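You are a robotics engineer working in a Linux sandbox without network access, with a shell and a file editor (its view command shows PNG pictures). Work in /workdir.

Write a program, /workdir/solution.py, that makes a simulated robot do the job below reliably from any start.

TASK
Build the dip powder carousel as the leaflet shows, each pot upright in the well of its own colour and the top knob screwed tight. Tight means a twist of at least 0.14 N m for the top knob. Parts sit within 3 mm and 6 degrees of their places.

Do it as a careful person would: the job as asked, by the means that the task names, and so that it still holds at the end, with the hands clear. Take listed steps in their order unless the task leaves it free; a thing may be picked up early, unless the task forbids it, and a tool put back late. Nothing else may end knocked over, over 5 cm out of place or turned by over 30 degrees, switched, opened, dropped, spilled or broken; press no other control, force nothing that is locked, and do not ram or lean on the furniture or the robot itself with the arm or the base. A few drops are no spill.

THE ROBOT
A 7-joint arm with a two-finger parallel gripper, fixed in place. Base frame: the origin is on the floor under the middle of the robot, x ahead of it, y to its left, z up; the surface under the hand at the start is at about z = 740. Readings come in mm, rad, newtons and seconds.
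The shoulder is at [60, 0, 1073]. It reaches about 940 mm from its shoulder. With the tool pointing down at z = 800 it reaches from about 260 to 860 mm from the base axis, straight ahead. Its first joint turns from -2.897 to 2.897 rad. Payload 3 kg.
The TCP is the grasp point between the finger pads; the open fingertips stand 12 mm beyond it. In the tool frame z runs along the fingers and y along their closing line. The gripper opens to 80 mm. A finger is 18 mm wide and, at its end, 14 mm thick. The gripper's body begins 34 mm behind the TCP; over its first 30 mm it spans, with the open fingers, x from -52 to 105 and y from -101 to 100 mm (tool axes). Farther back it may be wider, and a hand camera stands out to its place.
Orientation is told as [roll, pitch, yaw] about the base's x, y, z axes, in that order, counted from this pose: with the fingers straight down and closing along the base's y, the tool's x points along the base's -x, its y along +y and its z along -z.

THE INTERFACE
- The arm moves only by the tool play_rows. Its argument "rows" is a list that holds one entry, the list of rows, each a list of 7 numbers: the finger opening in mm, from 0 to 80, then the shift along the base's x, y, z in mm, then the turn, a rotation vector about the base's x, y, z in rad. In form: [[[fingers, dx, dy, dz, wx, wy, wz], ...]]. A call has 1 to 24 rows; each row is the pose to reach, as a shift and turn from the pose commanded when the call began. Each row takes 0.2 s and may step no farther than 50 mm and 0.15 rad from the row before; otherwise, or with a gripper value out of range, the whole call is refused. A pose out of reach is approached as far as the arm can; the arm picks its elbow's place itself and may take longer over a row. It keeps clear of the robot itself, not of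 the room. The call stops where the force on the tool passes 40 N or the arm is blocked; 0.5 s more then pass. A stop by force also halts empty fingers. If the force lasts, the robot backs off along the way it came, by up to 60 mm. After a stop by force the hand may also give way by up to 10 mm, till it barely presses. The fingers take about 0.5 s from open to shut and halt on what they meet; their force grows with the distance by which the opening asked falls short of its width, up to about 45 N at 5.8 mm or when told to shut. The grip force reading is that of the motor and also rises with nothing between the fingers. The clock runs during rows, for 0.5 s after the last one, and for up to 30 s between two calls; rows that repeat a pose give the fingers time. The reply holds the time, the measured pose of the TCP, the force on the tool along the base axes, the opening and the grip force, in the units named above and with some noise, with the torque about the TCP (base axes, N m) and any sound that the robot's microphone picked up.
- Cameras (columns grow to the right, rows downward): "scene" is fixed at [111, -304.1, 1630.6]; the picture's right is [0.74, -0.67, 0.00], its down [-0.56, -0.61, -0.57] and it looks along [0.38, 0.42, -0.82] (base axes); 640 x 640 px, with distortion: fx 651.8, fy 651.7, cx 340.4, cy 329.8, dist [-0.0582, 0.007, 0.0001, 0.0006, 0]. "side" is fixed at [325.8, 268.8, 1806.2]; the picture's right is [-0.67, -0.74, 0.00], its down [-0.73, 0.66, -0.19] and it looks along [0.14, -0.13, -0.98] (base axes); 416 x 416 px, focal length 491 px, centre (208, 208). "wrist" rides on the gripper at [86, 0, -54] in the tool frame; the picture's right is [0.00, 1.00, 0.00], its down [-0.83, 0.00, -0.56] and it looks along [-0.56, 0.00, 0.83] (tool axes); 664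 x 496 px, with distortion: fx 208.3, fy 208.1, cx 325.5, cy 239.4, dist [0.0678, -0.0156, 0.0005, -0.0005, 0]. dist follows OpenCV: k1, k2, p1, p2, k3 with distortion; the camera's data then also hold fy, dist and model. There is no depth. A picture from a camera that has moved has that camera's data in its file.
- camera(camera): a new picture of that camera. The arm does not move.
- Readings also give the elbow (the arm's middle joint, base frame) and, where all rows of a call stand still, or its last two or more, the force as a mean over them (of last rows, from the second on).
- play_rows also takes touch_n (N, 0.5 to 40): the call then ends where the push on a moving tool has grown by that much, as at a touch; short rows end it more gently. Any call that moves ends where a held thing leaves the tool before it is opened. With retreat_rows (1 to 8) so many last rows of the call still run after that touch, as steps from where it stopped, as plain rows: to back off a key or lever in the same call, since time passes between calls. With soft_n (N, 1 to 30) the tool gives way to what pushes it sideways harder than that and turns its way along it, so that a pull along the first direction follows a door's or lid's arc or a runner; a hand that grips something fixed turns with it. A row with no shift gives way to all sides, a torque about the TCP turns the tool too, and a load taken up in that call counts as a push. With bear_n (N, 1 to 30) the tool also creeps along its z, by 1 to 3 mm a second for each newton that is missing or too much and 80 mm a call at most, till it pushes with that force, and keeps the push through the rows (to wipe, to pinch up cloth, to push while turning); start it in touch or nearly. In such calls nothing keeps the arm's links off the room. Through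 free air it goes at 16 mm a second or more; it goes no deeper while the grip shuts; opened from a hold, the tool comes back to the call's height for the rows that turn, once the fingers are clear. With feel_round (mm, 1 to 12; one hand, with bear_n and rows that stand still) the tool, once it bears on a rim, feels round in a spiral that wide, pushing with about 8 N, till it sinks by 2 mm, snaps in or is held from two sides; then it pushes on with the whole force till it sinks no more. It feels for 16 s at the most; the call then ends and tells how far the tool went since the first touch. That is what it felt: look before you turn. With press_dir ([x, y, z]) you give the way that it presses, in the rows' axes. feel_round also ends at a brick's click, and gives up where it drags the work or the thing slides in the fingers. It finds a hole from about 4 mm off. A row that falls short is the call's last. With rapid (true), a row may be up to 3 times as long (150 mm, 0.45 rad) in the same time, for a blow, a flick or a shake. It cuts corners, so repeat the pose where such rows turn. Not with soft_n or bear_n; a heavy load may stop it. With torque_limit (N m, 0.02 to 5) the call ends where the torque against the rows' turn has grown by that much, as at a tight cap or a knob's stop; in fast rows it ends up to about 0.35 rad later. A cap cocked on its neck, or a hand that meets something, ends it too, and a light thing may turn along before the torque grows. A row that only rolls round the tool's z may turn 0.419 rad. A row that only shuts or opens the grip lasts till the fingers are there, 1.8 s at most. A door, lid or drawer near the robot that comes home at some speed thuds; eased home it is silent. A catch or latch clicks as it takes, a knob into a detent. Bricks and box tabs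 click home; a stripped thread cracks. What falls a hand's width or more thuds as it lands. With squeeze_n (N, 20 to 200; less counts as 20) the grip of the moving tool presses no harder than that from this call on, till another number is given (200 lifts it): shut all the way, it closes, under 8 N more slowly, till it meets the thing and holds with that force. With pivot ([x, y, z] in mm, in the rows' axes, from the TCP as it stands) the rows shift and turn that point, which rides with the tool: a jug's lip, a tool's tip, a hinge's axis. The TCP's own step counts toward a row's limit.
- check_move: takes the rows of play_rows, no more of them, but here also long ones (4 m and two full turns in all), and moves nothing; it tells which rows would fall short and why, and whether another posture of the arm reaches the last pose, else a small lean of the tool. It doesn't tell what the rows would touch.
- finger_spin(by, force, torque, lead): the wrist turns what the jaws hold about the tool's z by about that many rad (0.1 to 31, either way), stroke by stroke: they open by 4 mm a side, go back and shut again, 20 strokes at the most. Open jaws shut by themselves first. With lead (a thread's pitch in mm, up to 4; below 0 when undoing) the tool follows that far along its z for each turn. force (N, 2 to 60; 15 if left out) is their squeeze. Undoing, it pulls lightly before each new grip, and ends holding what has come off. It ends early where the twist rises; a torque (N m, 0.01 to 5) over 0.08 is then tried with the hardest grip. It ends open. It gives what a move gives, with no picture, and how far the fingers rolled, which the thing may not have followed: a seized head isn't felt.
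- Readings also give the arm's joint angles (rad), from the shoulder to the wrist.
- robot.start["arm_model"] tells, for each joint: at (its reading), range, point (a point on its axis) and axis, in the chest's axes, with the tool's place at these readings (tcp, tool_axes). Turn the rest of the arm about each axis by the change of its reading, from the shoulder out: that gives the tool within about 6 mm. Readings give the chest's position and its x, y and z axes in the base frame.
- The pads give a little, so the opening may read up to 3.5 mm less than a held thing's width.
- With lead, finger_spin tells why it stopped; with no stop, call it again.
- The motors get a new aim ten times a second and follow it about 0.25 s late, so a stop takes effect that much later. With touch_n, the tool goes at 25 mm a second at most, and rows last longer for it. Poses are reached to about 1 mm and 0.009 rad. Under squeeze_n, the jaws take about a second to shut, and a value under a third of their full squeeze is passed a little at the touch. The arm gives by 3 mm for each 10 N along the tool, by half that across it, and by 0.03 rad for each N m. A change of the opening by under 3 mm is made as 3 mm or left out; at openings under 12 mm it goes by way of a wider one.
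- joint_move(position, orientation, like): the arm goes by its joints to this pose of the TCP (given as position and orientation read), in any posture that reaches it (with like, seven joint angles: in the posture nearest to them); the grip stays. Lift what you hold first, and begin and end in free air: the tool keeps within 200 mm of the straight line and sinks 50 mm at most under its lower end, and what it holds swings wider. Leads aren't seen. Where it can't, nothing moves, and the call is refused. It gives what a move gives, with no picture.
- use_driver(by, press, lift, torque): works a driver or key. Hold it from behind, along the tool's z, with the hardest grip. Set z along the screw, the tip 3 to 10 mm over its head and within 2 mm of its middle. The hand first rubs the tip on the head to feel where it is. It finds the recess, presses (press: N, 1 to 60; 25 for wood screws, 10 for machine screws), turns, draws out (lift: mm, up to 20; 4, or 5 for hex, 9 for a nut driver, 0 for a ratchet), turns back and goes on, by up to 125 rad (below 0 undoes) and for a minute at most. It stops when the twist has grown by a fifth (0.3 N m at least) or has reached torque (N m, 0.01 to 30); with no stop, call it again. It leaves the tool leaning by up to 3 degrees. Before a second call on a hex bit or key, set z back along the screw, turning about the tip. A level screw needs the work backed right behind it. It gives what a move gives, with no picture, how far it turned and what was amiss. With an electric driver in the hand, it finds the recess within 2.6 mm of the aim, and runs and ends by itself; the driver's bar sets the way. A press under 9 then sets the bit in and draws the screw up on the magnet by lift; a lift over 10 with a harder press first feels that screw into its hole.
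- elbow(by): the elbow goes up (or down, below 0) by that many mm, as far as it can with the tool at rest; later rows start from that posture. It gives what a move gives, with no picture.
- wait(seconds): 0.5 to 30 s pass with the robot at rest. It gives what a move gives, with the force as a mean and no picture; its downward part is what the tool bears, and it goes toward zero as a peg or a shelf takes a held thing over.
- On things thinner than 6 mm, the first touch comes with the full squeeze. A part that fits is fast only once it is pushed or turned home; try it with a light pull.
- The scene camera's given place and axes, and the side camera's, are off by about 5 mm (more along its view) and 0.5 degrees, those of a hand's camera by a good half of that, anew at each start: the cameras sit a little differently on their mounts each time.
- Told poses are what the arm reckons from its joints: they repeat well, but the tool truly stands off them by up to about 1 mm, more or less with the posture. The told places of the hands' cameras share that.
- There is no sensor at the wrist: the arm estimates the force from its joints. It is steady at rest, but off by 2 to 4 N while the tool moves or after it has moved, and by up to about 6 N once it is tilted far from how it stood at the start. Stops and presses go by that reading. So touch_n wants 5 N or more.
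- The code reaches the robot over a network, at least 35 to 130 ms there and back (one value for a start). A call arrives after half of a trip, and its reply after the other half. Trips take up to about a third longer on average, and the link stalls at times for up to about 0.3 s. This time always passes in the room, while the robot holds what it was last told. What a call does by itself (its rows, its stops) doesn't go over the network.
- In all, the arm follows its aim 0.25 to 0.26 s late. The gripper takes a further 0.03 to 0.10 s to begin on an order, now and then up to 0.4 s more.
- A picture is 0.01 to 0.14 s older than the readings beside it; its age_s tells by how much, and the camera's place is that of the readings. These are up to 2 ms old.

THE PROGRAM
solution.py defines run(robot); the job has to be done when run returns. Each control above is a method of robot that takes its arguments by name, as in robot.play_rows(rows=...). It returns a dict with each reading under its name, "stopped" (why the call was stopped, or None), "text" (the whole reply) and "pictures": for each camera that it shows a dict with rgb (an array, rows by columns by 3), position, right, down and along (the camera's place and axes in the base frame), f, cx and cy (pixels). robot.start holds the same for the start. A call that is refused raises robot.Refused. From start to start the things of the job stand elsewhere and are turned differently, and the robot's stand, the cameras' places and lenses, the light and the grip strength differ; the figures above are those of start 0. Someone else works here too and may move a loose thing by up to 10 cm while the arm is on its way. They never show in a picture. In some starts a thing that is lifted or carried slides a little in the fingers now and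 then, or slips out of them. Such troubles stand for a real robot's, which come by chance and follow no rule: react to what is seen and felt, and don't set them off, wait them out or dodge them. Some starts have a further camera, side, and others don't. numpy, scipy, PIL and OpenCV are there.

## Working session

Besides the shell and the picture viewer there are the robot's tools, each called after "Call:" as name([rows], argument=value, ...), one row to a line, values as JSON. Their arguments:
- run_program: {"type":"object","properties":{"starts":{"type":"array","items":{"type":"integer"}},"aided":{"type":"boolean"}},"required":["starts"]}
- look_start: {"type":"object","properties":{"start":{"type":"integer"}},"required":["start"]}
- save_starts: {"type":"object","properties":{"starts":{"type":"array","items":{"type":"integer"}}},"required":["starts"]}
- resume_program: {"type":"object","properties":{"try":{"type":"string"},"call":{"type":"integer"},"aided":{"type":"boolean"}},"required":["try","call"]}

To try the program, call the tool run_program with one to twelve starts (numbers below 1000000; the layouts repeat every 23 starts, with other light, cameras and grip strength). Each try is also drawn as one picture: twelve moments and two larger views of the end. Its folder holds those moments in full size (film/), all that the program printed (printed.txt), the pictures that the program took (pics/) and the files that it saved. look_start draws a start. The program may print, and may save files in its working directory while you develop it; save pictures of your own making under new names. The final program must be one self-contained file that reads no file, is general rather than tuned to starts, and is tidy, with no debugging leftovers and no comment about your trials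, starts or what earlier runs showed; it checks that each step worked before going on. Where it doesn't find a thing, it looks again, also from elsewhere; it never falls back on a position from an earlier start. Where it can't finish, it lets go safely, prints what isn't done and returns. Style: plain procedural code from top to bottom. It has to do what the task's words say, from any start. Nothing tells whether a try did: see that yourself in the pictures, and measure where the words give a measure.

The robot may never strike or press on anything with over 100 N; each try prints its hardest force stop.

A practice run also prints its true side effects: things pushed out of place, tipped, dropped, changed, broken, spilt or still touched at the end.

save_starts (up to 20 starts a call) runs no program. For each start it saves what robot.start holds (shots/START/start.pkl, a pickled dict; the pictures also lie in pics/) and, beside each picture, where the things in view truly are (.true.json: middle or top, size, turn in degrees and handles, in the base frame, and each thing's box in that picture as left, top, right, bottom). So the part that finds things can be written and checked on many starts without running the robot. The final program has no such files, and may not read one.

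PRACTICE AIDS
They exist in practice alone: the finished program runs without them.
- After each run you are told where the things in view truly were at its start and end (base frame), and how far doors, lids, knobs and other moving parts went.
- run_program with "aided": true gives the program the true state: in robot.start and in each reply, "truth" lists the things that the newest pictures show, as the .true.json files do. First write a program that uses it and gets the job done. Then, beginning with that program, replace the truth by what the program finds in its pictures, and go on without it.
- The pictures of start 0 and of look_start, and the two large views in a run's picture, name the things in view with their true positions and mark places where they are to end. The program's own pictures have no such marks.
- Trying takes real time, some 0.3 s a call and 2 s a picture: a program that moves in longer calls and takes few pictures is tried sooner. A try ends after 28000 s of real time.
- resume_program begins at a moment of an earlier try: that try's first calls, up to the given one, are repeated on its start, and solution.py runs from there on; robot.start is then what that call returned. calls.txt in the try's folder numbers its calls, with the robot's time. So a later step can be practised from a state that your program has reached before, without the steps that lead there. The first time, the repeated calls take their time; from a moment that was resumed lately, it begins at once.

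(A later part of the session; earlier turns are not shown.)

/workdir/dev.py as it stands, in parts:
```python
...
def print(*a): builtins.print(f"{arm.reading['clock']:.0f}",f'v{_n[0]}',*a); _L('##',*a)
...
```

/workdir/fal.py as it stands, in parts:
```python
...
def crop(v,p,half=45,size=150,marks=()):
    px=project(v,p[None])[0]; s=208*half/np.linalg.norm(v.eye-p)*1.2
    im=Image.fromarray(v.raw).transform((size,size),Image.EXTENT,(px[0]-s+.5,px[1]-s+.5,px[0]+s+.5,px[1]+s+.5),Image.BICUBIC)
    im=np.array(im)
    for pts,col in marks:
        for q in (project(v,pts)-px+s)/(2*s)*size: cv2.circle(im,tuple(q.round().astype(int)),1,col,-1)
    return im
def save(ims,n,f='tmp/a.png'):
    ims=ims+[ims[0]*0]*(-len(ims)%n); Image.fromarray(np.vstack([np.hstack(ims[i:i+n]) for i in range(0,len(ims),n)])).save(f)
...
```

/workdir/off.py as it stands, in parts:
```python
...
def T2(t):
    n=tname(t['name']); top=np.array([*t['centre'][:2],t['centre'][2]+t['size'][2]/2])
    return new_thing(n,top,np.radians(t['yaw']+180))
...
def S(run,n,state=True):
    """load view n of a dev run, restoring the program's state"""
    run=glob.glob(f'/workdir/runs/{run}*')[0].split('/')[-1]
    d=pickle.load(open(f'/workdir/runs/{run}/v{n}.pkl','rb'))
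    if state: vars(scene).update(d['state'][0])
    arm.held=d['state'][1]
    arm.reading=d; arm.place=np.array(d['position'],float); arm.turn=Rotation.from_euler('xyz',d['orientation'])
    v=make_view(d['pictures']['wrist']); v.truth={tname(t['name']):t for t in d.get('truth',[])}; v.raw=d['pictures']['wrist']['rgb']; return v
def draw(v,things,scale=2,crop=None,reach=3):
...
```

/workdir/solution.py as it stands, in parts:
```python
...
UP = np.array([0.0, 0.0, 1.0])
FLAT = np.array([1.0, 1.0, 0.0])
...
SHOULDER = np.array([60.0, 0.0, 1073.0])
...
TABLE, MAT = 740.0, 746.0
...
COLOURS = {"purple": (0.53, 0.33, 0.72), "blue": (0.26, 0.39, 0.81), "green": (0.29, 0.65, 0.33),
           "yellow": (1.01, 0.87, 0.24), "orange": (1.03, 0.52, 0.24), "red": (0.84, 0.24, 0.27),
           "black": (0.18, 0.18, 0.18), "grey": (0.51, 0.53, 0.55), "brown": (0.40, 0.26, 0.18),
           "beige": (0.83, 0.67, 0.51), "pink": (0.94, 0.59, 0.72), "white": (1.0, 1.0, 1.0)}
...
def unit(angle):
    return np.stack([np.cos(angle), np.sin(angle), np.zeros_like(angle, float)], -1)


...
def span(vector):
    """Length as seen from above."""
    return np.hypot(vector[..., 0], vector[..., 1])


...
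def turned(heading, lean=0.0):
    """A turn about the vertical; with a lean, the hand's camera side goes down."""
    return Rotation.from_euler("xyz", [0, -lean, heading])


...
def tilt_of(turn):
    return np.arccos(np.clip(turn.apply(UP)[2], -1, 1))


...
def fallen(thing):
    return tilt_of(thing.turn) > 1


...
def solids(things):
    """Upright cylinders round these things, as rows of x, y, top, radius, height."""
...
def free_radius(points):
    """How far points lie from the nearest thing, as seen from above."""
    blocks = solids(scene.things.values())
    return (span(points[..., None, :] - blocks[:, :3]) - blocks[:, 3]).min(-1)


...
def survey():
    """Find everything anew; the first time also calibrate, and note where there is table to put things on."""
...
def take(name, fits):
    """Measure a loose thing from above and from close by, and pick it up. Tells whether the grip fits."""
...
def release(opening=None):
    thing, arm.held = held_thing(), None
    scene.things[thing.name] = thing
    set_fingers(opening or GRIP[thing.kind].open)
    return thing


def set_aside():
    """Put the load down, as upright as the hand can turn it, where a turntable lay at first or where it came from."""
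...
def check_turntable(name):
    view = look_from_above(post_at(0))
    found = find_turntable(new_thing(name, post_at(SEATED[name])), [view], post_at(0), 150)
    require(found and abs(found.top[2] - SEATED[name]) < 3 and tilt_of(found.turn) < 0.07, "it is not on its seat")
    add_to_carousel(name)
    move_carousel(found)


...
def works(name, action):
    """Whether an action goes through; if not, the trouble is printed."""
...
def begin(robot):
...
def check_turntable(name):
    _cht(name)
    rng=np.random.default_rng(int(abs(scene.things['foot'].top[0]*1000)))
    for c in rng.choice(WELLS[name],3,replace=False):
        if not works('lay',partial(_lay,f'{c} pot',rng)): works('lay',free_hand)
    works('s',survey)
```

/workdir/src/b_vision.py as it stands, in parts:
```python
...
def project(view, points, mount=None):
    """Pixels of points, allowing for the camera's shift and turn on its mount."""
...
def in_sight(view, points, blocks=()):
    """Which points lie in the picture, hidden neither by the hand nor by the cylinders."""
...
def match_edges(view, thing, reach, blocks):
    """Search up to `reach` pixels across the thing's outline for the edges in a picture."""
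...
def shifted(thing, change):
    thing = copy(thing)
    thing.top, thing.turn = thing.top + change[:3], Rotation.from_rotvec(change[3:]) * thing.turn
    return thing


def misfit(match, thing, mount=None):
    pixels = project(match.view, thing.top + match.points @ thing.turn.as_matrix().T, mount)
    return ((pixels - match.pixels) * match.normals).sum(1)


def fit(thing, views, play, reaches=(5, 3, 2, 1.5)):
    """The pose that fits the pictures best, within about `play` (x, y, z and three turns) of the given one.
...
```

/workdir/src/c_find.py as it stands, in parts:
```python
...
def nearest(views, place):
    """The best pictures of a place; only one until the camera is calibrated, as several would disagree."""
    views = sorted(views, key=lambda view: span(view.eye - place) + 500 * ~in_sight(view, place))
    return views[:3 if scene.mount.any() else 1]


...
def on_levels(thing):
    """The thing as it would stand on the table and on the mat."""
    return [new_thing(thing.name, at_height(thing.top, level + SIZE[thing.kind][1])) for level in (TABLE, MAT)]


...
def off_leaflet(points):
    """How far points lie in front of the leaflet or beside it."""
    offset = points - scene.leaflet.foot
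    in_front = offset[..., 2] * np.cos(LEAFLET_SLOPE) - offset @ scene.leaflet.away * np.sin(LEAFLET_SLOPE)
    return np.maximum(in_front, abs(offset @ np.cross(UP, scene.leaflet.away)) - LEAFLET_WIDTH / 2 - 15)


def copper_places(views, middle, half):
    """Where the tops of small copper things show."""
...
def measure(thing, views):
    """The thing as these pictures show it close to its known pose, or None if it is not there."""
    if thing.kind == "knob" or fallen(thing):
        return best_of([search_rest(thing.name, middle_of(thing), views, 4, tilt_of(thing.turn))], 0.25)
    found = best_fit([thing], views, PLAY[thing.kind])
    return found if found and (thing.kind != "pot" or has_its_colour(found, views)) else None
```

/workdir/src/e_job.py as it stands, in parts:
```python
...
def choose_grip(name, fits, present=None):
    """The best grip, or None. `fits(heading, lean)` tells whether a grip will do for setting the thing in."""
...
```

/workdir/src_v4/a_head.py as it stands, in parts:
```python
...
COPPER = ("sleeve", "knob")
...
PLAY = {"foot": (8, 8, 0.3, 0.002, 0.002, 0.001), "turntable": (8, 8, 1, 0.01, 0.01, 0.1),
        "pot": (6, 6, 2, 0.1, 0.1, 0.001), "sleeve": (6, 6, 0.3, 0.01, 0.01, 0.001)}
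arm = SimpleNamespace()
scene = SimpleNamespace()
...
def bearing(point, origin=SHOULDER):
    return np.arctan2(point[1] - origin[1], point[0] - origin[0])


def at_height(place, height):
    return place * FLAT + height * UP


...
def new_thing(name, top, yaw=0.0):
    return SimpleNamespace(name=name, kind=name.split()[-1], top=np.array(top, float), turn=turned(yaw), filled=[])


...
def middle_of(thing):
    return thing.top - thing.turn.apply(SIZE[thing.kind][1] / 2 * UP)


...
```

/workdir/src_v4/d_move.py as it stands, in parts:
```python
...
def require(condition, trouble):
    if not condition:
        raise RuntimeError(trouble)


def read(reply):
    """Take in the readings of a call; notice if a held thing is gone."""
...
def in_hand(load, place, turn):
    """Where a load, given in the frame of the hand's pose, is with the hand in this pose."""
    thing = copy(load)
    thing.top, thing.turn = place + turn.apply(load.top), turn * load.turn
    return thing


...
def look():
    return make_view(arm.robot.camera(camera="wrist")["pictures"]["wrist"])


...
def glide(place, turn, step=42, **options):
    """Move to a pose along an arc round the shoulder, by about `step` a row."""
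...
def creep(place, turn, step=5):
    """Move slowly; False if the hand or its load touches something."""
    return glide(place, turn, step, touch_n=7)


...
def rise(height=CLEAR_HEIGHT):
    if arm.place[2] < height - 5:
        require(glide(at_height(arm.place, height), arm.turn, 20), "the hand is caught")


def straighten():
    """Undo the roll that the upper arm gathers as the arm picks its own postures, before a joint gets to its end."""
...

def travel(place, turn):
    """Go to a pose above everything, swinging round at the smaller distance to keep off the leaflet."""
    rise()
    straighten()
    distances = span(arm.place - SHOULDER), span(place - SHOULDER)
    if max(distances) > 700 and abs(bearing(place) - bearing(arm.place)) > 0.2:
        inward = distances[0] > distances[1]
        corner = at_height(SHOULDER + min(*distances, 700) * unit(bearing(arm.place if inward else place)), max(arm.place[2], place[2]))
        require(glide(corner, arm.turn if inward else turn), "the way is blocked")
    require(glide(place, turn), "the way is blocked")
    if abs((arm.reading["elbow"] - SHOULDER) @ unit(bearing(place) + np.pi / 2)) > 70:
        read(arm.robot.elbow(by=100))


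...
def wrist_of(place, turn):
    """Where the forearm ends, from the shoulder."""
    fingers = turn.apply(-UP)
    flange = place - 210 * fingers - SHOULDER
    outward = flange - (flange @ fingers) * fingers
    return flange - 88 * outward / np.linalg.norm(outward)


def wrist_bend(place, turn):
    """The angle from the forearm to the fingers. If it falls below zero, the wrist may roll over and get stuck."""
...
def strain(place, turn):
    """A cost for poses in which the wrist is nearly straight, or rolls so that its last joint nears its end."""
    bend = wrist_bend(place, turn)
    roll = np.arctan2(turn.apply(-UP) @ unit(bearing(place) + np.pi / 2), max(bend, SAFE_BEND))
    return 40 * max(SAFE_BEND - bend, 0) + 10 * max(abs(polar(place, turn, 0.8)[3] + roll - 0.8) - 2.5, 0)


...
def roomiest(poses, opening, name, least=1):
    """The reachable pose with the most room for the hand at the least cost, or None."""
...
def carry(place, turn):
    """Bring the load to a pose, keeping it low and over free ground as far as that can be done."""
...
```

View /workdir/runs/029_start9/film.png

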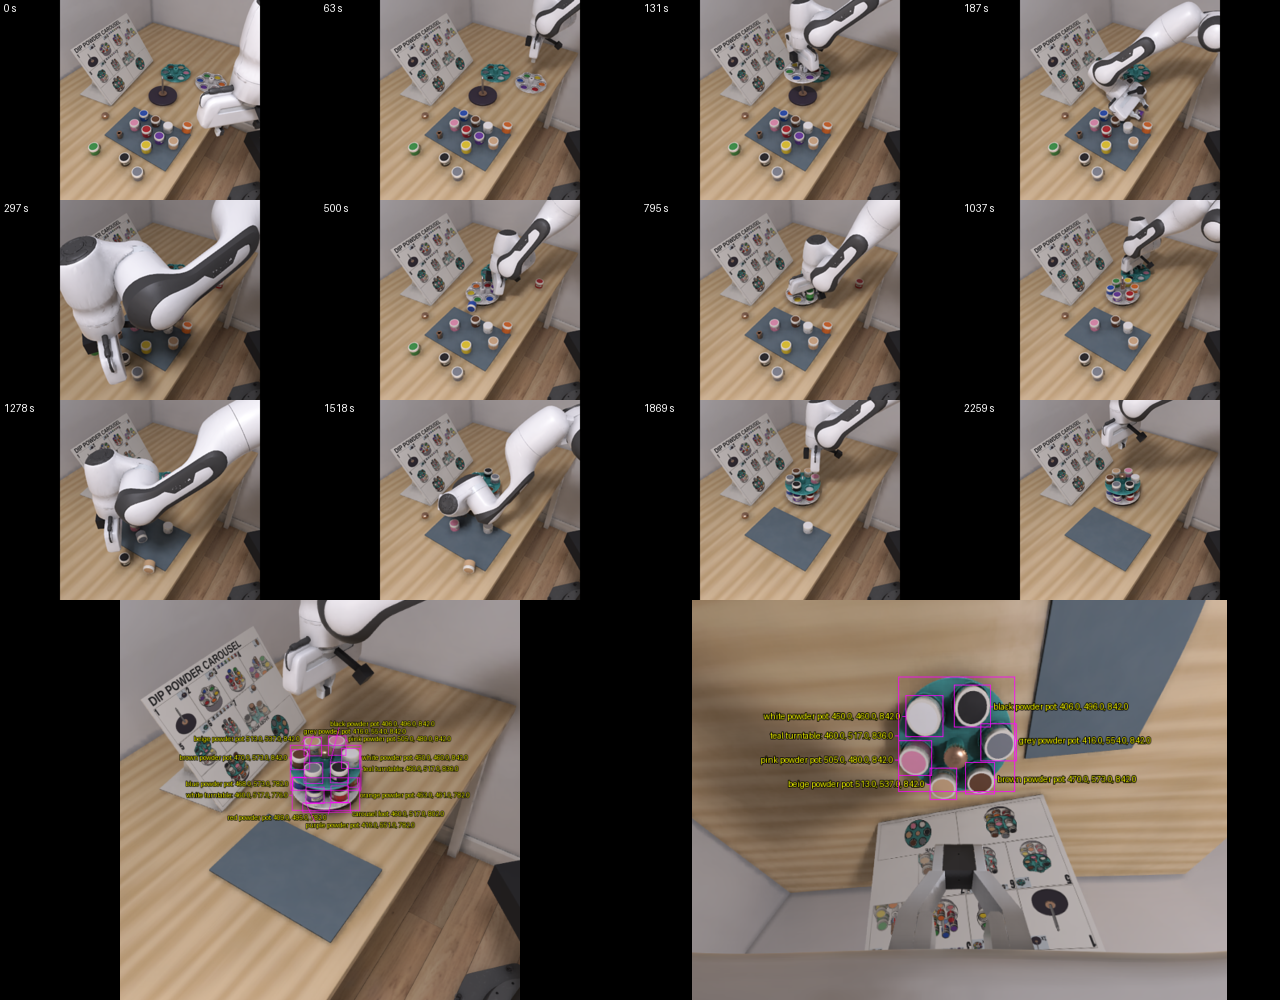

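```bash
cd /workdir && cat > t40.py <<'E'
exec(open('fal.py').read())
for n in (184,195,196):
    v=S('029_start9',n); print(n,arm.place,arm.reading['orientation'],arm.reading['joint angles'],np.linalg.norm(wrist_of(arm.place,arm.turn)),wrist_bend(arm.place,arm.turn))
v=S('029_start9',184)
pose=choose_grip('knob',any_grip); print(pose.heading-bearing(pose.place),pose.lean,pose.place,[np.linalg.norm(wrist_of(at_height(pose.place,z),pose.turn)) for z in (915,pose.place[2]+30,pose.place[2])])
scene.things['knob']=measure(scene.things['knob'],[v])
pose=choose_grip('knob',any_grip,pose); print(pose.heading-bearing(pose.place),pose.lean,pose.place,[np.linalg.norm(wrist_of(at_height(pose.place,z),pose.turn)) for z in (915,pose.place[2]+30,pose.place[2])])
print(off_leaflet(pose.place), scene.leaflet)
E
python t40.py; grep -n "192[0-9]\." runs/029_start9/calls.txt | cut -c1-260 | head
```

```text
184 [375.2 795.3 915. ] [0.002, -0.398, 1.194] [1.117, 1.03, 0.131, 0.998, -0.148, 0.723, 0.059] 692.9735663047018 0.7156253462145729
195 [375.7 795.1 914.5] [0.0, 0.498, -2.293] [0.993, 1.035, 0.365, 1.056, -0.716, 0.695, -2.407] 683.023664934576 0.5827923529900536
196 [376.7 798.2 792.7] [0.002, 0.506, -2.3] [1.047, 1.292, 0.297, 0.885, -0.757, 0.588, -2.363] 698.5513090152568 0.4713158155621
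0.0 0.4 [375.78 795.23 758.96] [np.float64(692.804038530078), np.float64(703.9699095709396), np.float64(709.9063584420862)]
2.443460952792061 -0.65 [375.95 796.03 758.94] [np.float64(684.1965129168492), np.float64(699.59767884904), np.float64(706.4231248398427)]
54.15272839704255 namespace(foot=array([612.86, 645.74, 740.  ]), away=array([0.62, 0.79, 0.  ]))
979:979 1921.2 s play_rows
980:980 1923.5 s play_rows
981:981 1923.7 s camera
982:982 1925.6 s play_rows
983:983 1928.5 s play_rows
```

```bash
cd /workdir && python - <<'E'
p='src/d_move.py'; s=open(p).read()
a=s.index('def travel'); b=s.index('    require(glide(place, turn), "the way is blocked")\n    if abs((arm')
s=s[:a]+'''def travel(place, turn):
    """Go to a pose above everything. Wide swings and turns are made well within reach and clear of the leaflet."""
    rise()
    straighten()
    if abs(bearing(place) - bearing(arm.place)) > 0.2 or (turn * arm.turn.inv()).magnitude() > 0.4:
        height = max(arm.place[2], place[2])
        for end, end_turn in ((arm.place, arm.turn), (place, turn)):
            if span(end - SHOULDER) > 735:
                require(glide(at_height(SHOULDER + 700 * unit(bearing(end)), height), end_turn), "the way is blocked")
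'''+s[b:]
open(p,'w').write(s)
E
cat > inj3.py <<'E'

# ---- injected: sleeve and knob are laid over, pots are turned upside down; then they are stood up again
def _put(name,rng,lean):
    load=arm.held; poses=[]
    for k in range(250):
        spot=arm.origin+rng.normal(size=3)*110*FLAT
        if not(380<span(spot-SHOULDER)<740 and off_leaflet(spot)>110 and spot@scene.leaflet.away>scene.front and free_radius(spot)>32): continue
        turn=turned(bearing(spot)+rng.uniform(-1.5,3.2),lean)
        x,y,top,_,height=solids([in_hand(load,0*UP,turn)])[0]
        place=at_height(spot,MAT+12)-[x,y,top-height]
        poses.append(SimpleNamespace(place=place,turn=turn,cost=strain(place,turn)+rng.uniform(0,3)))
    pose=roomiest(poses,56,None,4)
    if not pose: set_aside(); return
    carry(pose.place+25*UP,pose.turn); creep(pose.place,pose.turn,2); release(56); rise()
    travel(at_height(arm.place,960),turned(bearing(arm.place))); look()
    t=_T.get(name); print('LAID',name,t and (t['centre'],t['tilt']))
def _lay(name,rng):
    take(name,any_grip); _put(name,rng,-1.05)
def _invert(name,rng):
    global upright_lean
    ul=upright_lean
    upright_lean=lambda turn: ul(turn*Rotation.from_rotvec([0,np.pi,0]))
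    try: take(name,any_grip); lean=np.clip(upright_lean(arm.held.turn),-1.05,0.4)
    finally: upright_lean=ul
    _put(name,rng,lean)
def run(robot):
    begin(robot); survey(); rng=np.random.default_rng(int(abs(scene.things['foot'].top[0]*10)))
    works('t',partial(fit_turntable,'white turntable')); check_turntable('white turntable')
    for name,inv in (('sleeve',0),('knob',0),(rng.choice(list(COLOURS)[:11])+' pot',1),('knob',1)):
        scene.attempt=0
        if name not in scene.things: continue
        if not works(name,partial(_lay,name,rng)): works(name,free_hand)
        if inv:
            works(name,survey)
            if name in scene.things and fallen(scene.things[name]) and not works(name,partial(_invert,name,rng)): works(name,free_hand)
        for k in range(6):
            scene.attempt=k+1
            works(name,survey)
            t=scene.things.get(name); print('seen',name,t and (t.top,round(tilt_of(t.turn),2),round(t.support,2)))
            if not t: continue
            ok=works(name,partial(fetch,name))
            works(name,free_hand)
            if ok: print('UPRIGHT',name); look(); break
    works(name,survey)
E
cat src/[a-e]_*.py dev.py inj3.py > solution.py
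```

```text
(no output)
```

Call:
run_program(starts=[99,74,120], aided=true)

```text
start 99: the program ran to its end; ended at 1388 s after 589 calls; force stops 0; side effects: none; picture: runs/030_start99/film.png
truly, at the start (base frame, mm): carousel foot middle [456.0, 413.0, 802.0], turned -56.0 degrees; red powder pot middle [275.0, 523.0, 763.0], turned -45.0 degrees; orange powder pot middle [233.0, 390.0, 763.0], turned -45.0 degrees; yellow powder pot middle [268.0, 651.0, 763.0], turned -180.0 degrees; green powder pot middle [150.0, 641.0, 757.0], turned -77.0 degrees; blue powder pot middle [364.0, 521.0, 763.0], turned -45.0 degrees; purple powder pot middle [231.0, 479.0, 763.0], turned -45.0 degrees; white turntable middle [544.0, 154.0, 756.0], turned -40.0 degrees; white powder pot middle [276.0, 433.0, 763.0], turned -45.0 degrees; pink powder pot middle [319.0, 566.0, 763.0], turned -45.0 degrees; beige powder pot middle [171.0, 434.0, 763.0], turned -93.0 degrees; brown powder pot middle [320.0, 477.0, 763.0], turned -45.0 degrees; grey powder pot middle [186.0, 524.0, 763.0], turned -45.0 degrees; black powder pot middle [230.0, 568.0, 763.0], turned -45.0 degrees; teal turntable middle [658.0, 309.0, 756.0], turned -47.0 degrees; spacer sleeve middle [442.0, 627.0, 754.0], turned -130.0 degrees
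truly, at the end (base frame, mm): carousel foot middle [456.0, 413.0, 802.0], turned -56.0 degrees; red powder pot middle [275.0, 523.0, 763.0], turned -45.0 degrees; orange powder pot middle [233.0, 390.0, 763.0], turned -45.0 degrees; yellow powder pot middle [268.0, 651.0, 763.0], turned -180.0 degrees; green powder pot middle [584.0, 151.0, 791.0], turned 64.0 degrees; blue powder pot middle [364.0, 521.0, 763.0], turned -45.0 degrees; purple powder pot middle [231.0, 479.0, 763.0], turned -45.0 degrees; white turntable middle [456.0, 413.0, 776.0], turned 17.0 degrees; white powder pot middle [276.0, 433.0, 763.0], turned -45.0 degrees; pink powder pot middle [319.0, 566.0, 763.0], turned -45.0 degrees; beige powder pot middle [587.0, 165.0, 757.0], turned 98.0 degrees; brown powder pot middle [320.0, 477.0, 763.0], turned -45.0 degrees; grey powder pot middle [186.0, 524.0, 763.0], turned -45.0 degrees; black powder pot middle [230.0, 568.0, 763.0], turned -45.0 degrees; teal turntable middle [658.0, 309.0, 756.0], turned -47.0 degrees; spacer sleeve middle [442.0, 627.0, 754.0], turned -130.0 degrees
162 v19 sleeve: there is no room to grip it
183 v28 seen sleeve (array([456.2, 624.2, 753. ]), np.float64(1.57), np.float64(0.49))
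238 v30 sleeve: the knob has to make room
279 v39 seen sleeve (array([455.7, 632.9, 754.2]), np.float64(1.57), np.float64(0.5))
279 v39 sleeve: there is no room to grip it
329 v48 seen sleeve (array([438.9, 641.7, 751.1]), np.float64(1.57), np.float64(0.53))
329 v48 sleeve: there is no room to grip it
378 v57 seen sleeve (array([195.7, 439.9, 756.6]), np.float64(1.57), np.float64(0.49))
435 v59 sleeve: the beige pot has to make room
478 v68 seen sleeve (array([456.6, 630.2, 757. ]), np.float64(1.57), np.float64(0.51))
478 v68 sleeve: there is no room to grip it
528 v77 seen sleeve (array([440. , 642.2, 751. ]), np.float64(1.57), np.float64(0.51))
528 v77 sleeve: there is no room to grip it
604 v80 LAID knob None
623 v89 seen knob (array([586.2,  90.1, 765.9]), np.float64(0.0), np.float64(0.63))
694 v91 UPRIGHT knob
746 v95 LAID green pot ([1.0, 619.0, 760.0], 90)
858 v107 LAID green pot ([-41.0, 639.0, 757.0], 180)
882 v116 seen green pot (array([-39.4, 640.5, 740. ]), np.float64(3.14), np.float64(0.37))
927 v118 green pot: it is not where it was
955 v127 seen green pot (array([-37.4, 640.3, 740. ]), np.float64(3.14), np.float64(0.42))
1011 v129 green pot: it has to be stood up and gripped anew
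1029 v129 green pot: the spot to put it down is taken
1034 v129 green pot: it slipped out of the fingers
1034 v129 seen green pot None
1054 v138 seen green pot (array([838.1,  86.2, 760.3]), np.float64(1.57), np.float64(0.61))
1108 v140 green pot: it has to be stood up and gripped anew
1122 v140 green pot: something is in the way
1127 v140 green pot: it slipped out of the fingers
1127 v140 seen green pot None
1147 v149 seen green pot (array([595.7, 141.6, 746. ]), np.float64(3.14), np.float64(0.27))
1180 v150 green pot: it is not where it was
1227 v153 LAID knob None
1297 v171 seen knob (array([425.8, 161. , 765.8]), np.float64(0.0), np.float64(0.59))
1368 v173 UPRIGHT knob

start 74: the program ran to its end; ended at 1309 s after 653 calls; force stops 0; side effects: none; picture: runs/030_start74/film.png
truly, at the start (base frame, mm): carousel foot middle [383.0, 405.0, 802.0], turned -73.0 degrees; red powder pot middle [204.0, 523.0, 763.0], turned -45.0 degrees; orange powder pot middle [162.0, 390.0, 763.0], turned -45.0 degrees; yellow powder pot middle [22.0, 583.0, 757.0], turned 150.0 degrees; green powder pot middle [104.0, 541.0, 763.0], turned 104.0 degrees; blue powder pot middle [293.0, 521.0, 763.0], turned -45.0 degrees; purple powder pot middle [161.0, 479.0, 763.0], turned -45.0 degrees; white turntable middle [462.0, 165.0, 756.0], turned -36.0 degrees; white powder pot middle [206.0, 433.0, 763.0], turned -45.0 degrees; pink powder pot middle [248.0, 566.0, 763.0], turned -45.0 degrees; beige powder pot middle [117.0, 435.0, 763.0], turned -45.0 degrees; brown powder pot middle [250.0, 477.0, 763.0], turned -45.0 degrees; grey powder pot middle [193.0, 709.0, 757.0], turned 90.0 degrees; black powder pot middle [101.0, 645.0, 757.0], turned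 -130.0 degrees; teal turntable middle [594.0, 304.0, 756.0], turned -45.0 degrees; spacer sleeve middle [364.0, 634.0, 754.0], turned 130.0 degrees
truly, at the end (base frame, mm): carousel foot middle [383.0, 405.0, 802.0], turned -73.0 degrees; red powder pot middle [204.0, 523.0, 763.0], turned -45.0 degrees; orange powder pot middle [162.0, 390.0, 763.0], turned -45.0 degrees; yellow powder pot middle [22.0, 583.0, 757.0], turned 150.0 degrees; green powder pot middle [493.0, 134.0, 757.0], turned -48.0 degrees; blue powder pot middle [293.0, 521.0, 763.0], turned -45.0 degrees; purple powder pot middle [161.0, 479.0, 763.0], turned -45.0 degrees; white turntable middle [383.0, 405.0, 776.0], turned 21.0 degrees; white powder pot middle [206.0, 433.0, 763.0], turned -45.0 degrees; pink powder pot middle [248.0, 566.0, 763.0], turned -45.0 degrees; beige powder pot middle [117.0, 435.0, 763.0], turned -45.0 degrees; brown powder pot middle [250.0, 477.0, 763.0], turned -45.0 degrees; grey powder pot middle [193.0, 709.0, 757.0], turned 90.0 degrees; black powder pot middle [101.0, 645.0, 757.0], turned -130.0 degrees; teal turntable middle [594.0, 304.0, 756.0], turned -45.0 degrees; spacer sleeve middle [438.0, 697.0, 751.0], turned -146.0 degrees
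194 v22 LAID sleeve ([438.0, 697.0, 751.0], 90)
216 v31 seen sleeve (array([445.5, 685.2, 752.1]), np.float64(1.57), np.float64(0.77))
257 v33 sleeve: the knob has to make room
298 v42 seen sleeve (array([429.8, 708.1, 754.5]), np.float64(1.57), np.float64(0.77))
298 v42 sleeve: there is no room to grip it
334 v51 seen sleeve (array([901.2, 446.1, 768. ]), np.float64(0.0), np.float64(0.78))
334 v51 sleeve: there is no room to grip it
370 v60 seen sleeve (array([430.1, 708.6, 752. ]), np.float64(1.57), np.float64(0.77))
370 v60 sleeve: there is no room to grip it
406 v69 seen sleeve (array([429.7, 707.5, 754.5]), np.float64(1.57), np.float64(0.77))
406 v69 sleeve: there is no room to grip it
442 v78 seen sleeve (array([907.9, 463.6, 768. ]), np.float64(0.0), np.float64(0.91))
442 v78 sleeve: there is no room to grip it
508 v81 LAID knob None
528 v90 seen knob (array([513.3, 144.7, 764. ]), np.float64(0.0), np.float64(0.71))
585 v92 UPRIGHT knob
635 v96 LAID green pot ([-33.0, 690.0, 760.0], 90)
712 v107 green pot: it slipped out of the fingers
740 v116 seen green pot (array([-64.7, 681.8, 760. ]), np.float64(1.57), np.float64(0.72))
790 v118 green pot: it has to be stood up and gripped anew
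791 v118 green pot: it slipped out of the fingers
819 v127 seen green pot (array([-77.2, 670.7, 760.9]), np.float64(1.57), np.float64(0.69))
865 v129 green pot: it has to be stood up and gripped anew
866 v129 green pot: it slipped out of the fingers
893 v138 seen green pot (array([-112.6,  657.1,  742.3]), np.float64(3.14), np.float64(0.33))
940 v140 green pot: it has to be stood up and gripped anew
989 v149 seen green pot (array([475.7, 132.3, 760. ]), np.float64(1.57), np.float64(0.86))
1037 v151 green pot: it has to be stood up and gripped anew
1076 v160 seen green pot (array([500.9, 133.4, 774.4]), np.float64(0.04), np.float64(0.92))
1130 v162 UPRIGHT green pot
1176 v166 LAID knob None
1233 v184 seen knob (array([412.3, 214. , 763.9]), np.float64(0.0), np.float64(0.73))
1288 v186 UPRIGHT knob

start 120: the program ran to its end; ended at 896 s after 453 calls; force stops 0; side effects: none; picture: runs/030_start120/film.png
truly, at the start (base frame, mm): carousel foot middle [383.0, 405.0, 802.0], turned -73.0 degrees; red powder pot middle [204.0, 523.0, 763.0], turned -45.0 degrees; orange powder pot middle [162.0, 390.0, 763.0], turned -45.0 degrees; yellow powder pot middle [22.0, 583.0, 757.0], turned 150.0 degrees; green powder pot middle [104.0, 541.0, 763.0], turned 104.0 degrees; blue powder pot middle [293.0, 521.0, 763.0], turned -45.0 degrees; purple powder pot middle [161.0, 479.0, 763.0], turned -45.0 degrees; white turntable middle [462.0, 165.0, 756.0], turned -36.0 degrees; white powder pot middle [206.0, 433.0, 763.0], turned -45.0 degrees; pink powder pot middle [248.0, 566.0, 763.0], turned -45.0 degrees; beige powder pot middle [117.0, 435.0, 763.0], turned -45.0 degrees; brown powder pot middle [250.0, 477.0, 763.0], turned -45.0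 degrees; grey powder pot middle [193.0, 709.0, 757.0], turned 90.0 degrees; black powder pot middle [101.0, 645.0, 757.0], turned -130.0 degrees; teal turntable middle [594.0, 304.0, 756.0], turned -45.0 degrees; spacer sleeve middle [364.0, 634.0, 754.0], turned 130.0 degrees
truly, at the end (base frame, mm): carousel foot middle [384.0, 404.0, 802.0], turned -73.0 degrees; red powder pot middle [204.0, 523.0, 763.0], turned -45.0 degrees; orange powder pot middle [162.0, 390.0, 763.0], turned -45.0 degrees; yellow powder pot middle [22.0, 583.0, 757.0], turned 150.0 degrees; green powder pot middle [104.0, 541.0, 763.0], turned 104.0 degrees; blue powder pot middle [293.0, 521.0, 763.0], turned -45.0 degrees; purple powder pot middle [161.0, 479.0, 763.0], turned -45.0 degrees; white turntable middle [383.0, 404.0, 776.0], turned 22.0 degrees; white powder pot middle [206.0, 433.0, 763.0], turned -45.0 degrees; pink powder pot middle [248.0, 566.0, 763.0], turned -45.0 degrees; beige powder pot middle [117.0, 435.0, 763.0], turned -45.0 degrees; brown powder pot middle [250.0, 477.0, 763.0], turned -45.0 degrees; grey powder pot middle [193.0, 709.0, 757.0], turned 90.0 degrees; black powder pot middle [429.0, 132.0, 757.0], turned 5.0 degrees; teal turntable middle [594.0, 304.0, 756.0], turned -45.0 degrees; spacer sleeve middle [428.0, 195.0, 754.0], turned 120.0 degrees
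204 v30 seen sleeve (array([430.8, 133.5, 774. ]), np.float64(0.0), np.float64(1.0))
232 v32 sleeve: it is not where it was
254 v41 seen sleeve (array([510.2,  72.3, 768.1]), np.float64(0.0), np.float64(0.94))
310 v43 UPRIGHT sleeve
338 v46 knob: the arm fell short
377 v55 seen knob (array([493. , 131. , 763.6]), np.float64(0.0), np.float64(0.69))
430 v57 UPRIGHT knob
476 v61 LAID black pot ([60.0, 692.0, 760.0], 90)
537 v72 black pot: it is not where it was
562 v81 seen black pot (array([ 76.9, 696.5, 760.2]), np.float64(1.57), np.float64(0.66))
616 v83 black pot: it has to be stood up and gripped anew
664 v92 seen black pot (array([461.5, 207.1, 774.4]), np.float64(0.1), np.float64(0.85))
716 v94 UPRIGHT black pot
762 v98 LAID knob None
816 v116 seen knob (array([635.7,  34.1, 763. ]), np.float64(0.0), np.float64(0.76))
875 v118 UPRIGHT knob
```

```bash
cd /workdir && sed -n 1,400p runs/030_start99/log.txt | grep -v " look " | cut -c1-170 | awk '$1>150 && $1<530' | head -50; cat > t41.py <<'E'
exec(open('fal.py').read())
v=S('030_start99',19); print({k:(t.top,round(tilt_of(t.turn),2),round(getattr(t,'support',0),2)) for k,t in scene.things.items() if k in COPPER}, scene.leaflet)
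ims=[]
p=np.array([442,627,754.])
for n in list(range(1,10))+list(range(20,30)):
    v=S('030_start99',n,False)
    if in_sight(v,p): ims.append(crop(v,p,60,200)); print(n,end=' ')
save(ims,6)
E
python t41.py
```

```text
158 stop [455.1, 412.1, 829.7] [-1.1, 1.4, 1.0] 25.7 34.1 stopped in row 2: it sank and bears again, or is held from t ['the tool went since the first touch: [-0.5, 0.0, 
158 > release
162    white turntable err [-0.7 -0.9 -0.2] tilt 0 0 yaw -0.5 sup 0.97
162 ## sleeve: there is no room to grip it
162 > survey
183    white turntable err [-0.6 -1.2 -0.3] tilt 1 0 yaw 0.1 sup 0.65
183 ## seen sleeve (array([456.2, 624.2, 753. ]), np.float64(1.57), np.float64(0.49))
230    grip twist -20 lean 0
238    width 28.9 34.7
238 ## sleeve: the knob has to make room
238 > set_aside
238 > carry
254 stop [497.7, 153.0, 759.3] [1.4, 1.5, 0.7] 28.6 34.1 stopped in row 15: the force on the tool changed by as much  []
254 > release 56
258 > survey
279    white turntable err [-1.5 -0.4 -0.3] tilt 1 0 yaw 0.2 sup 0.68
279 ## seen sleeve (array([455.7, 632.9, 754.2]), np.float64(1.57), np.float64(0.5))
279 ## sleeve: there is no room to grip it
279 > survey
329    white turntable err [ 0.4 -1.1 -0.6] tilt 1 0 yaw -0.1 sup 0.64
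329 ## seen sleeve (array([438.9, 641.7, 751.1]), np.float64(1.57), np.float64(0.53))
329 ## sleeve: there is no room to grip it
329 > survey
378    white turntable err [-0.7 -0.4  0.1] tilt 1 0 yaw 0.2 sup 0.63
378 ## seen sleeve (array([195.7, 439.9, 756.6]), np.float64(1.57), np.float64(0.49))
426    beige pot err [-1.  -0.2  0.4] tilt 0 0 yaw  sup 0.78
426    grip twist 90 lean 0
435 HELD beige pot [170.1 433.3 784.9] err [-1.1  0.  -0.7] tilt 0 w 38.2
435    width 38.2 16.9
435 ## sleeve: the beige pot has to make room
435 > set_aside
435 > carry
452 stop [588.0, 152.4, 766.7] [1.1, 1.5, 0.6] 38.2 17.3 stopped in row 15: the force on the tool changed by as much  []
452 > release 56
456 > survey
478    white turntable err [-1.3 -0.3 -0.2] tilt 1 0 yaw -0.0 sup 0.67
478 ## seen sleeve (array([456.6, 630.2, 757. ]), np.float64(1.57), np.float64(0.51))
478 ## sleeve: there is no room to grip it
478 > survey
528    white turntable err [ 0.  -1.3 -0.3] tilt 1 0 yaw 0.1 sup 0.6
528 ## seen sleeve (array([440. , 642.2, 751. ]), np.float64(1.57), np.float64(0.51))
528 ## sleeve: there is no room to grip it
{'knob': (array([377.93, 682.99, 764.57]), np.float64(0.0), np.float64(0.6)), 'sleeve': (array([445.4 , 613.91, 751.6 ]), np.float64(1.57), np.float64(0.51))} namespace(foot=array([556.63, 563.27, 740.  ]), away=array([0.69, 0.73, 0.  ]))
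2 4 5 6 7 8 21 22 23 25 26 27 29 
```

View /workdir/tmp/a.png

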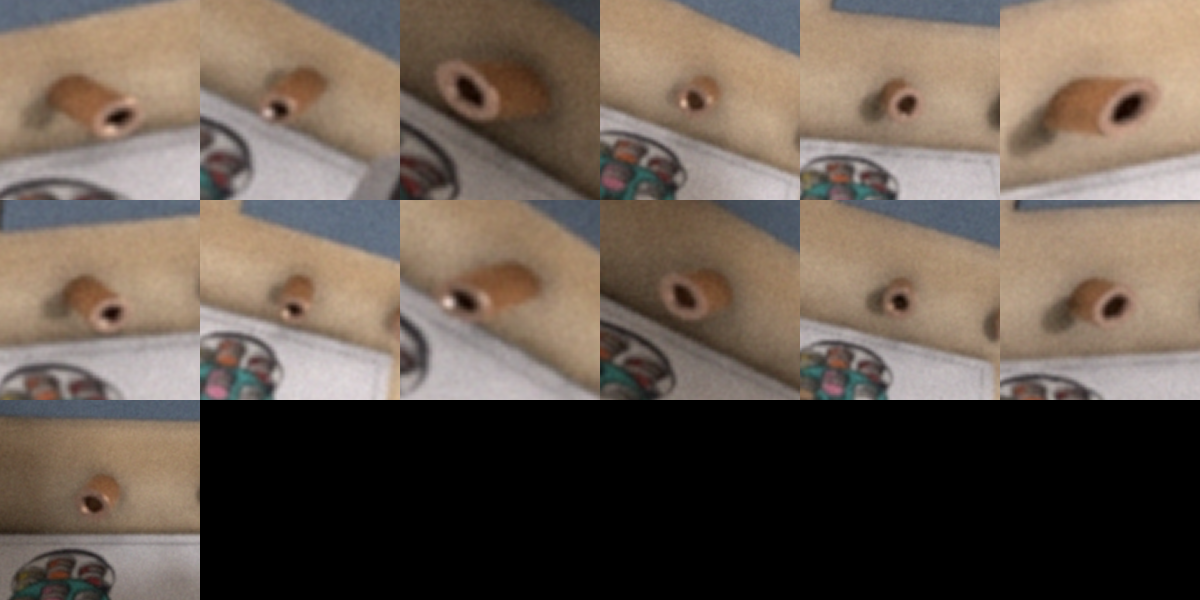

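```bash
cd /workdir && cat > t42.py <<'E'
exec(open('fal.py').read())
S('030_start99',19); print(scene.mount*[1,1,1,1000,1000,1000], {k:round(getattr(t,'support',0),2) for k,t in scene.things.items()})
ims=[]
for a in (1,20,31):
    S('030_start99',a+14 if a==1 else a+9); vs=[S('030_start99',n,False) for n in range(a,a+9)]
    for v in vs: v.held=solids([])
    T={}
    for v in vs: T.update(v.truth)
    for n in COPPER: scene.things.pop(n,None)
    area = vs, SHOULDER + 550 * unit(scene.middle), 600
    P=copper_places(*area); print(P)
    for p in P+[np.array([442,627,768.])]:
        if span(p-[442,627,0])<30:
            for g in on_levels(new_thing('sleeve',p)):
                f=fit(g,nearest(vs,g.top),PLAY['sleeve'],(8,5,3,2,1.5)); print('  ',g.top,f.top,f.support,f.sought)
                if g.top[2]<770:
                  for v in nearest(vs,g.top):
                    c=project(v,f.top[None])[0]; ims.append(np.array(draw(v,[f],6,[int(x) for x in (c[0]-16,c[1]-16,c[0]+16,c[1]+16)]).resize((190,190))))
    print([ (k,(middle_of(t)-T[k]['centre']).round(1).tolist()) for k,t in scene.things.items() if k in T][:6])
save(ims,6)
E
python t42.py; grep -A8 calibrate runs/030_start99/log.txt | head -12
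```

```text
[-1.21  1.47 -0.84 -2.53 -5.64 -1.75] {'foot': 0, 'teal turntable': np.float64(0.65), 'white pot': np.float64(0.81), 'purple pot': np.float64(0.54), 'blue pot': np.float64(0.66), 'green pot': np.float64(0.44), 'yellow pot': np.float64(0.37), 'orange pot': np.float64(0.4), 'red pot': np.float64(0.44), 'black pot': np.float64(0.35), 'grey pot': np.float64(0.34), 'brown pot': np.float64(0.46), 'beige pot': np.float64(0.39), 'pink pot': np.float64(0.66), 'knob': np.float64(0.6), 'sleeve': np.float64(0.51), 'white turntable': np.float64(1.0)}
[array([383.54, 677.53, 766.  ]), array([443.54, 625.53, 766.  ]), array([ 97.54, 405.53, 766.  ]), array([377.54, 109.53, 766.  ])]
   [443.54 625.53 768.  ] [441.03 626.87 767.98] 0.625 96
   [443.54 625.53 774.  ] [441.66 624.72 774.07] 0.5 96
   [442. 627. 768.] [440.31 624.63 768.24] 0.71875 96
   [442. 627. 774.] [436.76 624.02 773.28] 0.5625 96
[('foot', [0.4, -1.8, 0.0]), ('white turntable', [-1.3, -1.3, 0.2]), ('teal turntable', [0.4, -0.4, 0.5]), ('white pot', [-89.6, 91.5, 0.9]), ('purple pot', [0.9, -0.0, -0.2]), ('blue pot', [-1.0, 0.5, 0.0])]
[array([379.54, 677.53, 766.  ]), array([443.54, 625.53, 766.  ]), array([457.54, -66.47, 766.  ]), array([131.54, 359.53, 766.  ])]
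   [443.54 625.53 768.  ] [440.41 625.31 768.27] 0.7083333333333334 96
   [443.54 625.53 774.  ] [437.83 623.73 773.25] 0.6041666666666666 96
   [442. 627. 768.] [440.41 625.31 768.27] 0.7083333333333334 96
   [442. 627. 774.] [437.93 623.7  773.3 ] 0.6145833333333334 96
[('foot', [-0.4, -1.1, 0.0]), ('white turntable', [-0.4, -1.1, 0.0]), ('teal turntable', [-1.4, -1.2, -0.0]), ('purple pot', [0.2, -0.1, -0.0]), ('blue pot', [-0.6, -0.7, -0.1]), ('green pot', [-1.0, -0.5, 0.3])]
[array([495.54, 151.53, 766.  ]), array([443.54, 625.53, 766.  ]), array([127.54, 375.53, 766.  ]), array([557.54, -78.47, 766.  ])]
   [443.54 625.53 768.  ] [441.27 626.8  768.02] 0.6770833333333334 96
   [443.54 625.53 774.  ] [439.91 623.81 774.  ] 0.4791666666666667 96
   [442. 627. 768.] [441.26 626.8  768.02] 0.6770833333333334 96
   [442. 627. 774.] [439.92 623.85 773.98] 0.46875 96
[('foot', [-1.3, -0.3, 0.0]), ('white turntable', [-1.3, -0.3, 0.0]), ('teal turntable', [0.1, -0.8, 0.8]), ('purple pot', [1.2, -0.3, -0.4]), ('blue pot', [-1.4, -0.4, -0.0]), ('green pot', [-0.7, 2.6, 0.0])]
20 > calibrate
40 look 10 [539.4 154.4 960.4] 
48 look 11 [539.4 154.2 850.2] 
56 look 12 [539.8 153.9 914.6] 
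65 look 13 [539.4 153.8 850.3] 
73 look 14 [539.9 154.7 959.8] 
73    foot err [ 0.4 -1.7  0.2] tilt 0 0 yaw  sup 0.73
73 > fit_turntable white turntable
108 look 15 [542.  152.  915.3] 
```

View /workdir/tmp/a.png

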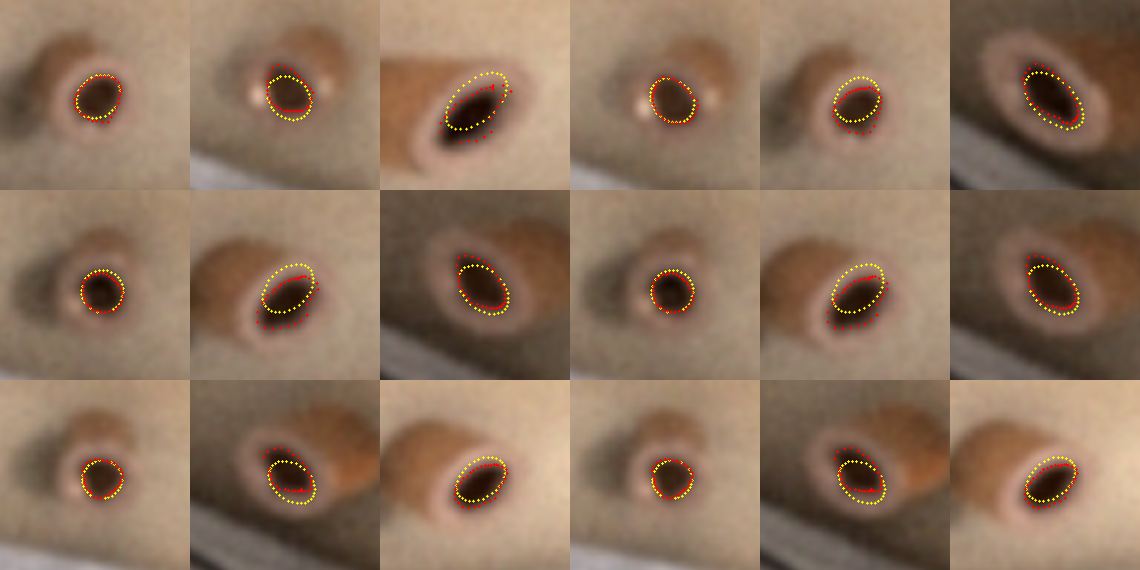

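```bash
cd /workdir && cat > t43.py <<'E'
exec(open('fal.py').read())
import sys
def bundle(vs,things,extra):
    m0=scene.mount.copy()
    for it,reach in enumerate((5,3,2,1.5)):
        M=[(i,match_edges(v,t,reach,solids([o for o in things]))) for i,t in enumerate(things) for v in vs if span(v.eye-t.top)<1.3*(v.eye[2]-t.top[2])]
        M=[(i,m) for i,m in M if len(m.points)>12]
        n=len(things); play=np.array([3,3,3,.008,.008,.008]); base=[(v.focal.copy(),v.middle.copy(),list(v.dist)) for v in vs]
        def app(x):
            for v,(f,c,d) in zip(vs,base):
                v.focal=f*(1+.01*x[6]*extra); v.middle=c+2*x[7:9]*extra; v.dist=[d[0]+.01*x[9]*extra,*d[1:]]
            return [shifted(t,np.r_[x[10+3*i:13+3*i]*[2,2,.3],0,0,0]) for i,t in enumerate(things)]
        def err(x):
            T=app(x); return np.concatenate([misfit(m,T[i],scene.mount+x[:6]*play) for i,m in M]+[x])
        r=least_squares(err,np.zeros(10+3*n),loss='soft_l1',max_nfev=6); things=app(r.x); scene.mount=scene.mount+r.x[:6]*play
        if it==0: e0=np.median(abs(err(0*r.x))); app(r.x)
    print('  extra',extra,'mount',scene.mount*[1,1,1,1e3,1e3,1e3],'res',np.median(abs(r.fun)).round(3),vs[0].focal,vs[0].middle,vs[0].dist[0]); scene.mount=m0
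for r in sys.argv[1:]:
  for extra in (0,1):
    S(r,15); vs=[S(r,n,False) for n in range(1,10)]; T={}
    for v in vs: T.update(v.truth); v.held=solids([])
    things=[T2(t) for k,t in T.items() if ('pot' in k or 'turn' in k) and t['tilt']<2]
    if not extra: print(r,'cal  ',scene.mount*[1,1,1,1e3,1e3,1e3],vs[0].focal,vs[0].middle,vs[0].dist)
    bundle(vs,things,extra)
E
python t43.py 030_start99 030_start74 & python t43.py 029_start9 027_start23 > tmp/o.txt; wait; cat tmp/o.txt
```

```text
030_start99 cal   [-1.21  1.47 -0.84 -2.53 -5.64 -1.75] [208.3 208.1] [325.5 239.4] [ 0.07 -0.02  0.   -0.    0.  ]
  extra 0 mount [ -1.89   2.77  -0.16  -0.99   0.93 -11.97] res 0.423 [208.3 208.1] [325.5 239.4] 0.0678
  extra 1 mount [ -3.     5.22   1.05  -2.64   0.56 -11.16] res 0.419 [207.35 207.15] [325.02 240.43] 0.0663544009890492
030_start74 cal   [ 0.74  2.38 -1.77 -4.29  2.88  2.44] [208.3 208.1] [325.5 239.4] [ 0.07 -0.02  0.   -0.    0.  ]
  extra 0 mount [ 1.07  4.3  -1.25 -3.47  3.83 -0.81] res 0.254 [208.3 208.1] [325.5 239.4] 0.0678
  extra 1 mount [ 0.08  4.65 -1.88 -5.41  3.66 -0.1 ] res 0.253 [208.64 208.43] [325.06 239.89] 0.0673290922489132
029_start9 cal   [-1.66 -0.83  2.17 -3.46 -0.47  0.27] [208.3 208.1] [325.5 239.4] [ 0.07 -0.02  0.   -0.    0.  ]
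  extra 0 mount [-1.73  0.43  2.87 -2.32  1.54 -1.88] res 0.211 [208.3 208.1] [325.5 239.4] 0.0678
  extra 1 mount [-3.16  1.53  4.15 -2.86  1.24 -0.9 ] res 0.202 [207.46 207.26] [324.91 239.75] 0.06686336185175444
027_start23 cal   [-1.71 -1.35 -2.13 -4.85  3.71  2.74] [208.3 208.1] [325.5 239.4] [ 0.07 -0.02  0.   -0.    0.  ]
  extra 0 mount [-2.56 -0.47 -2.28 -1.55  4.04  4.02] res 0.251 [208.3 208.1] [325.5 239.4] 0.0678
  extra 1 mount [-3.73  1.16  0.08  0.12  3.77  4.87] res 0.243 [206.6 206.4] [324.95 239.57] 0.06747905381983248
```

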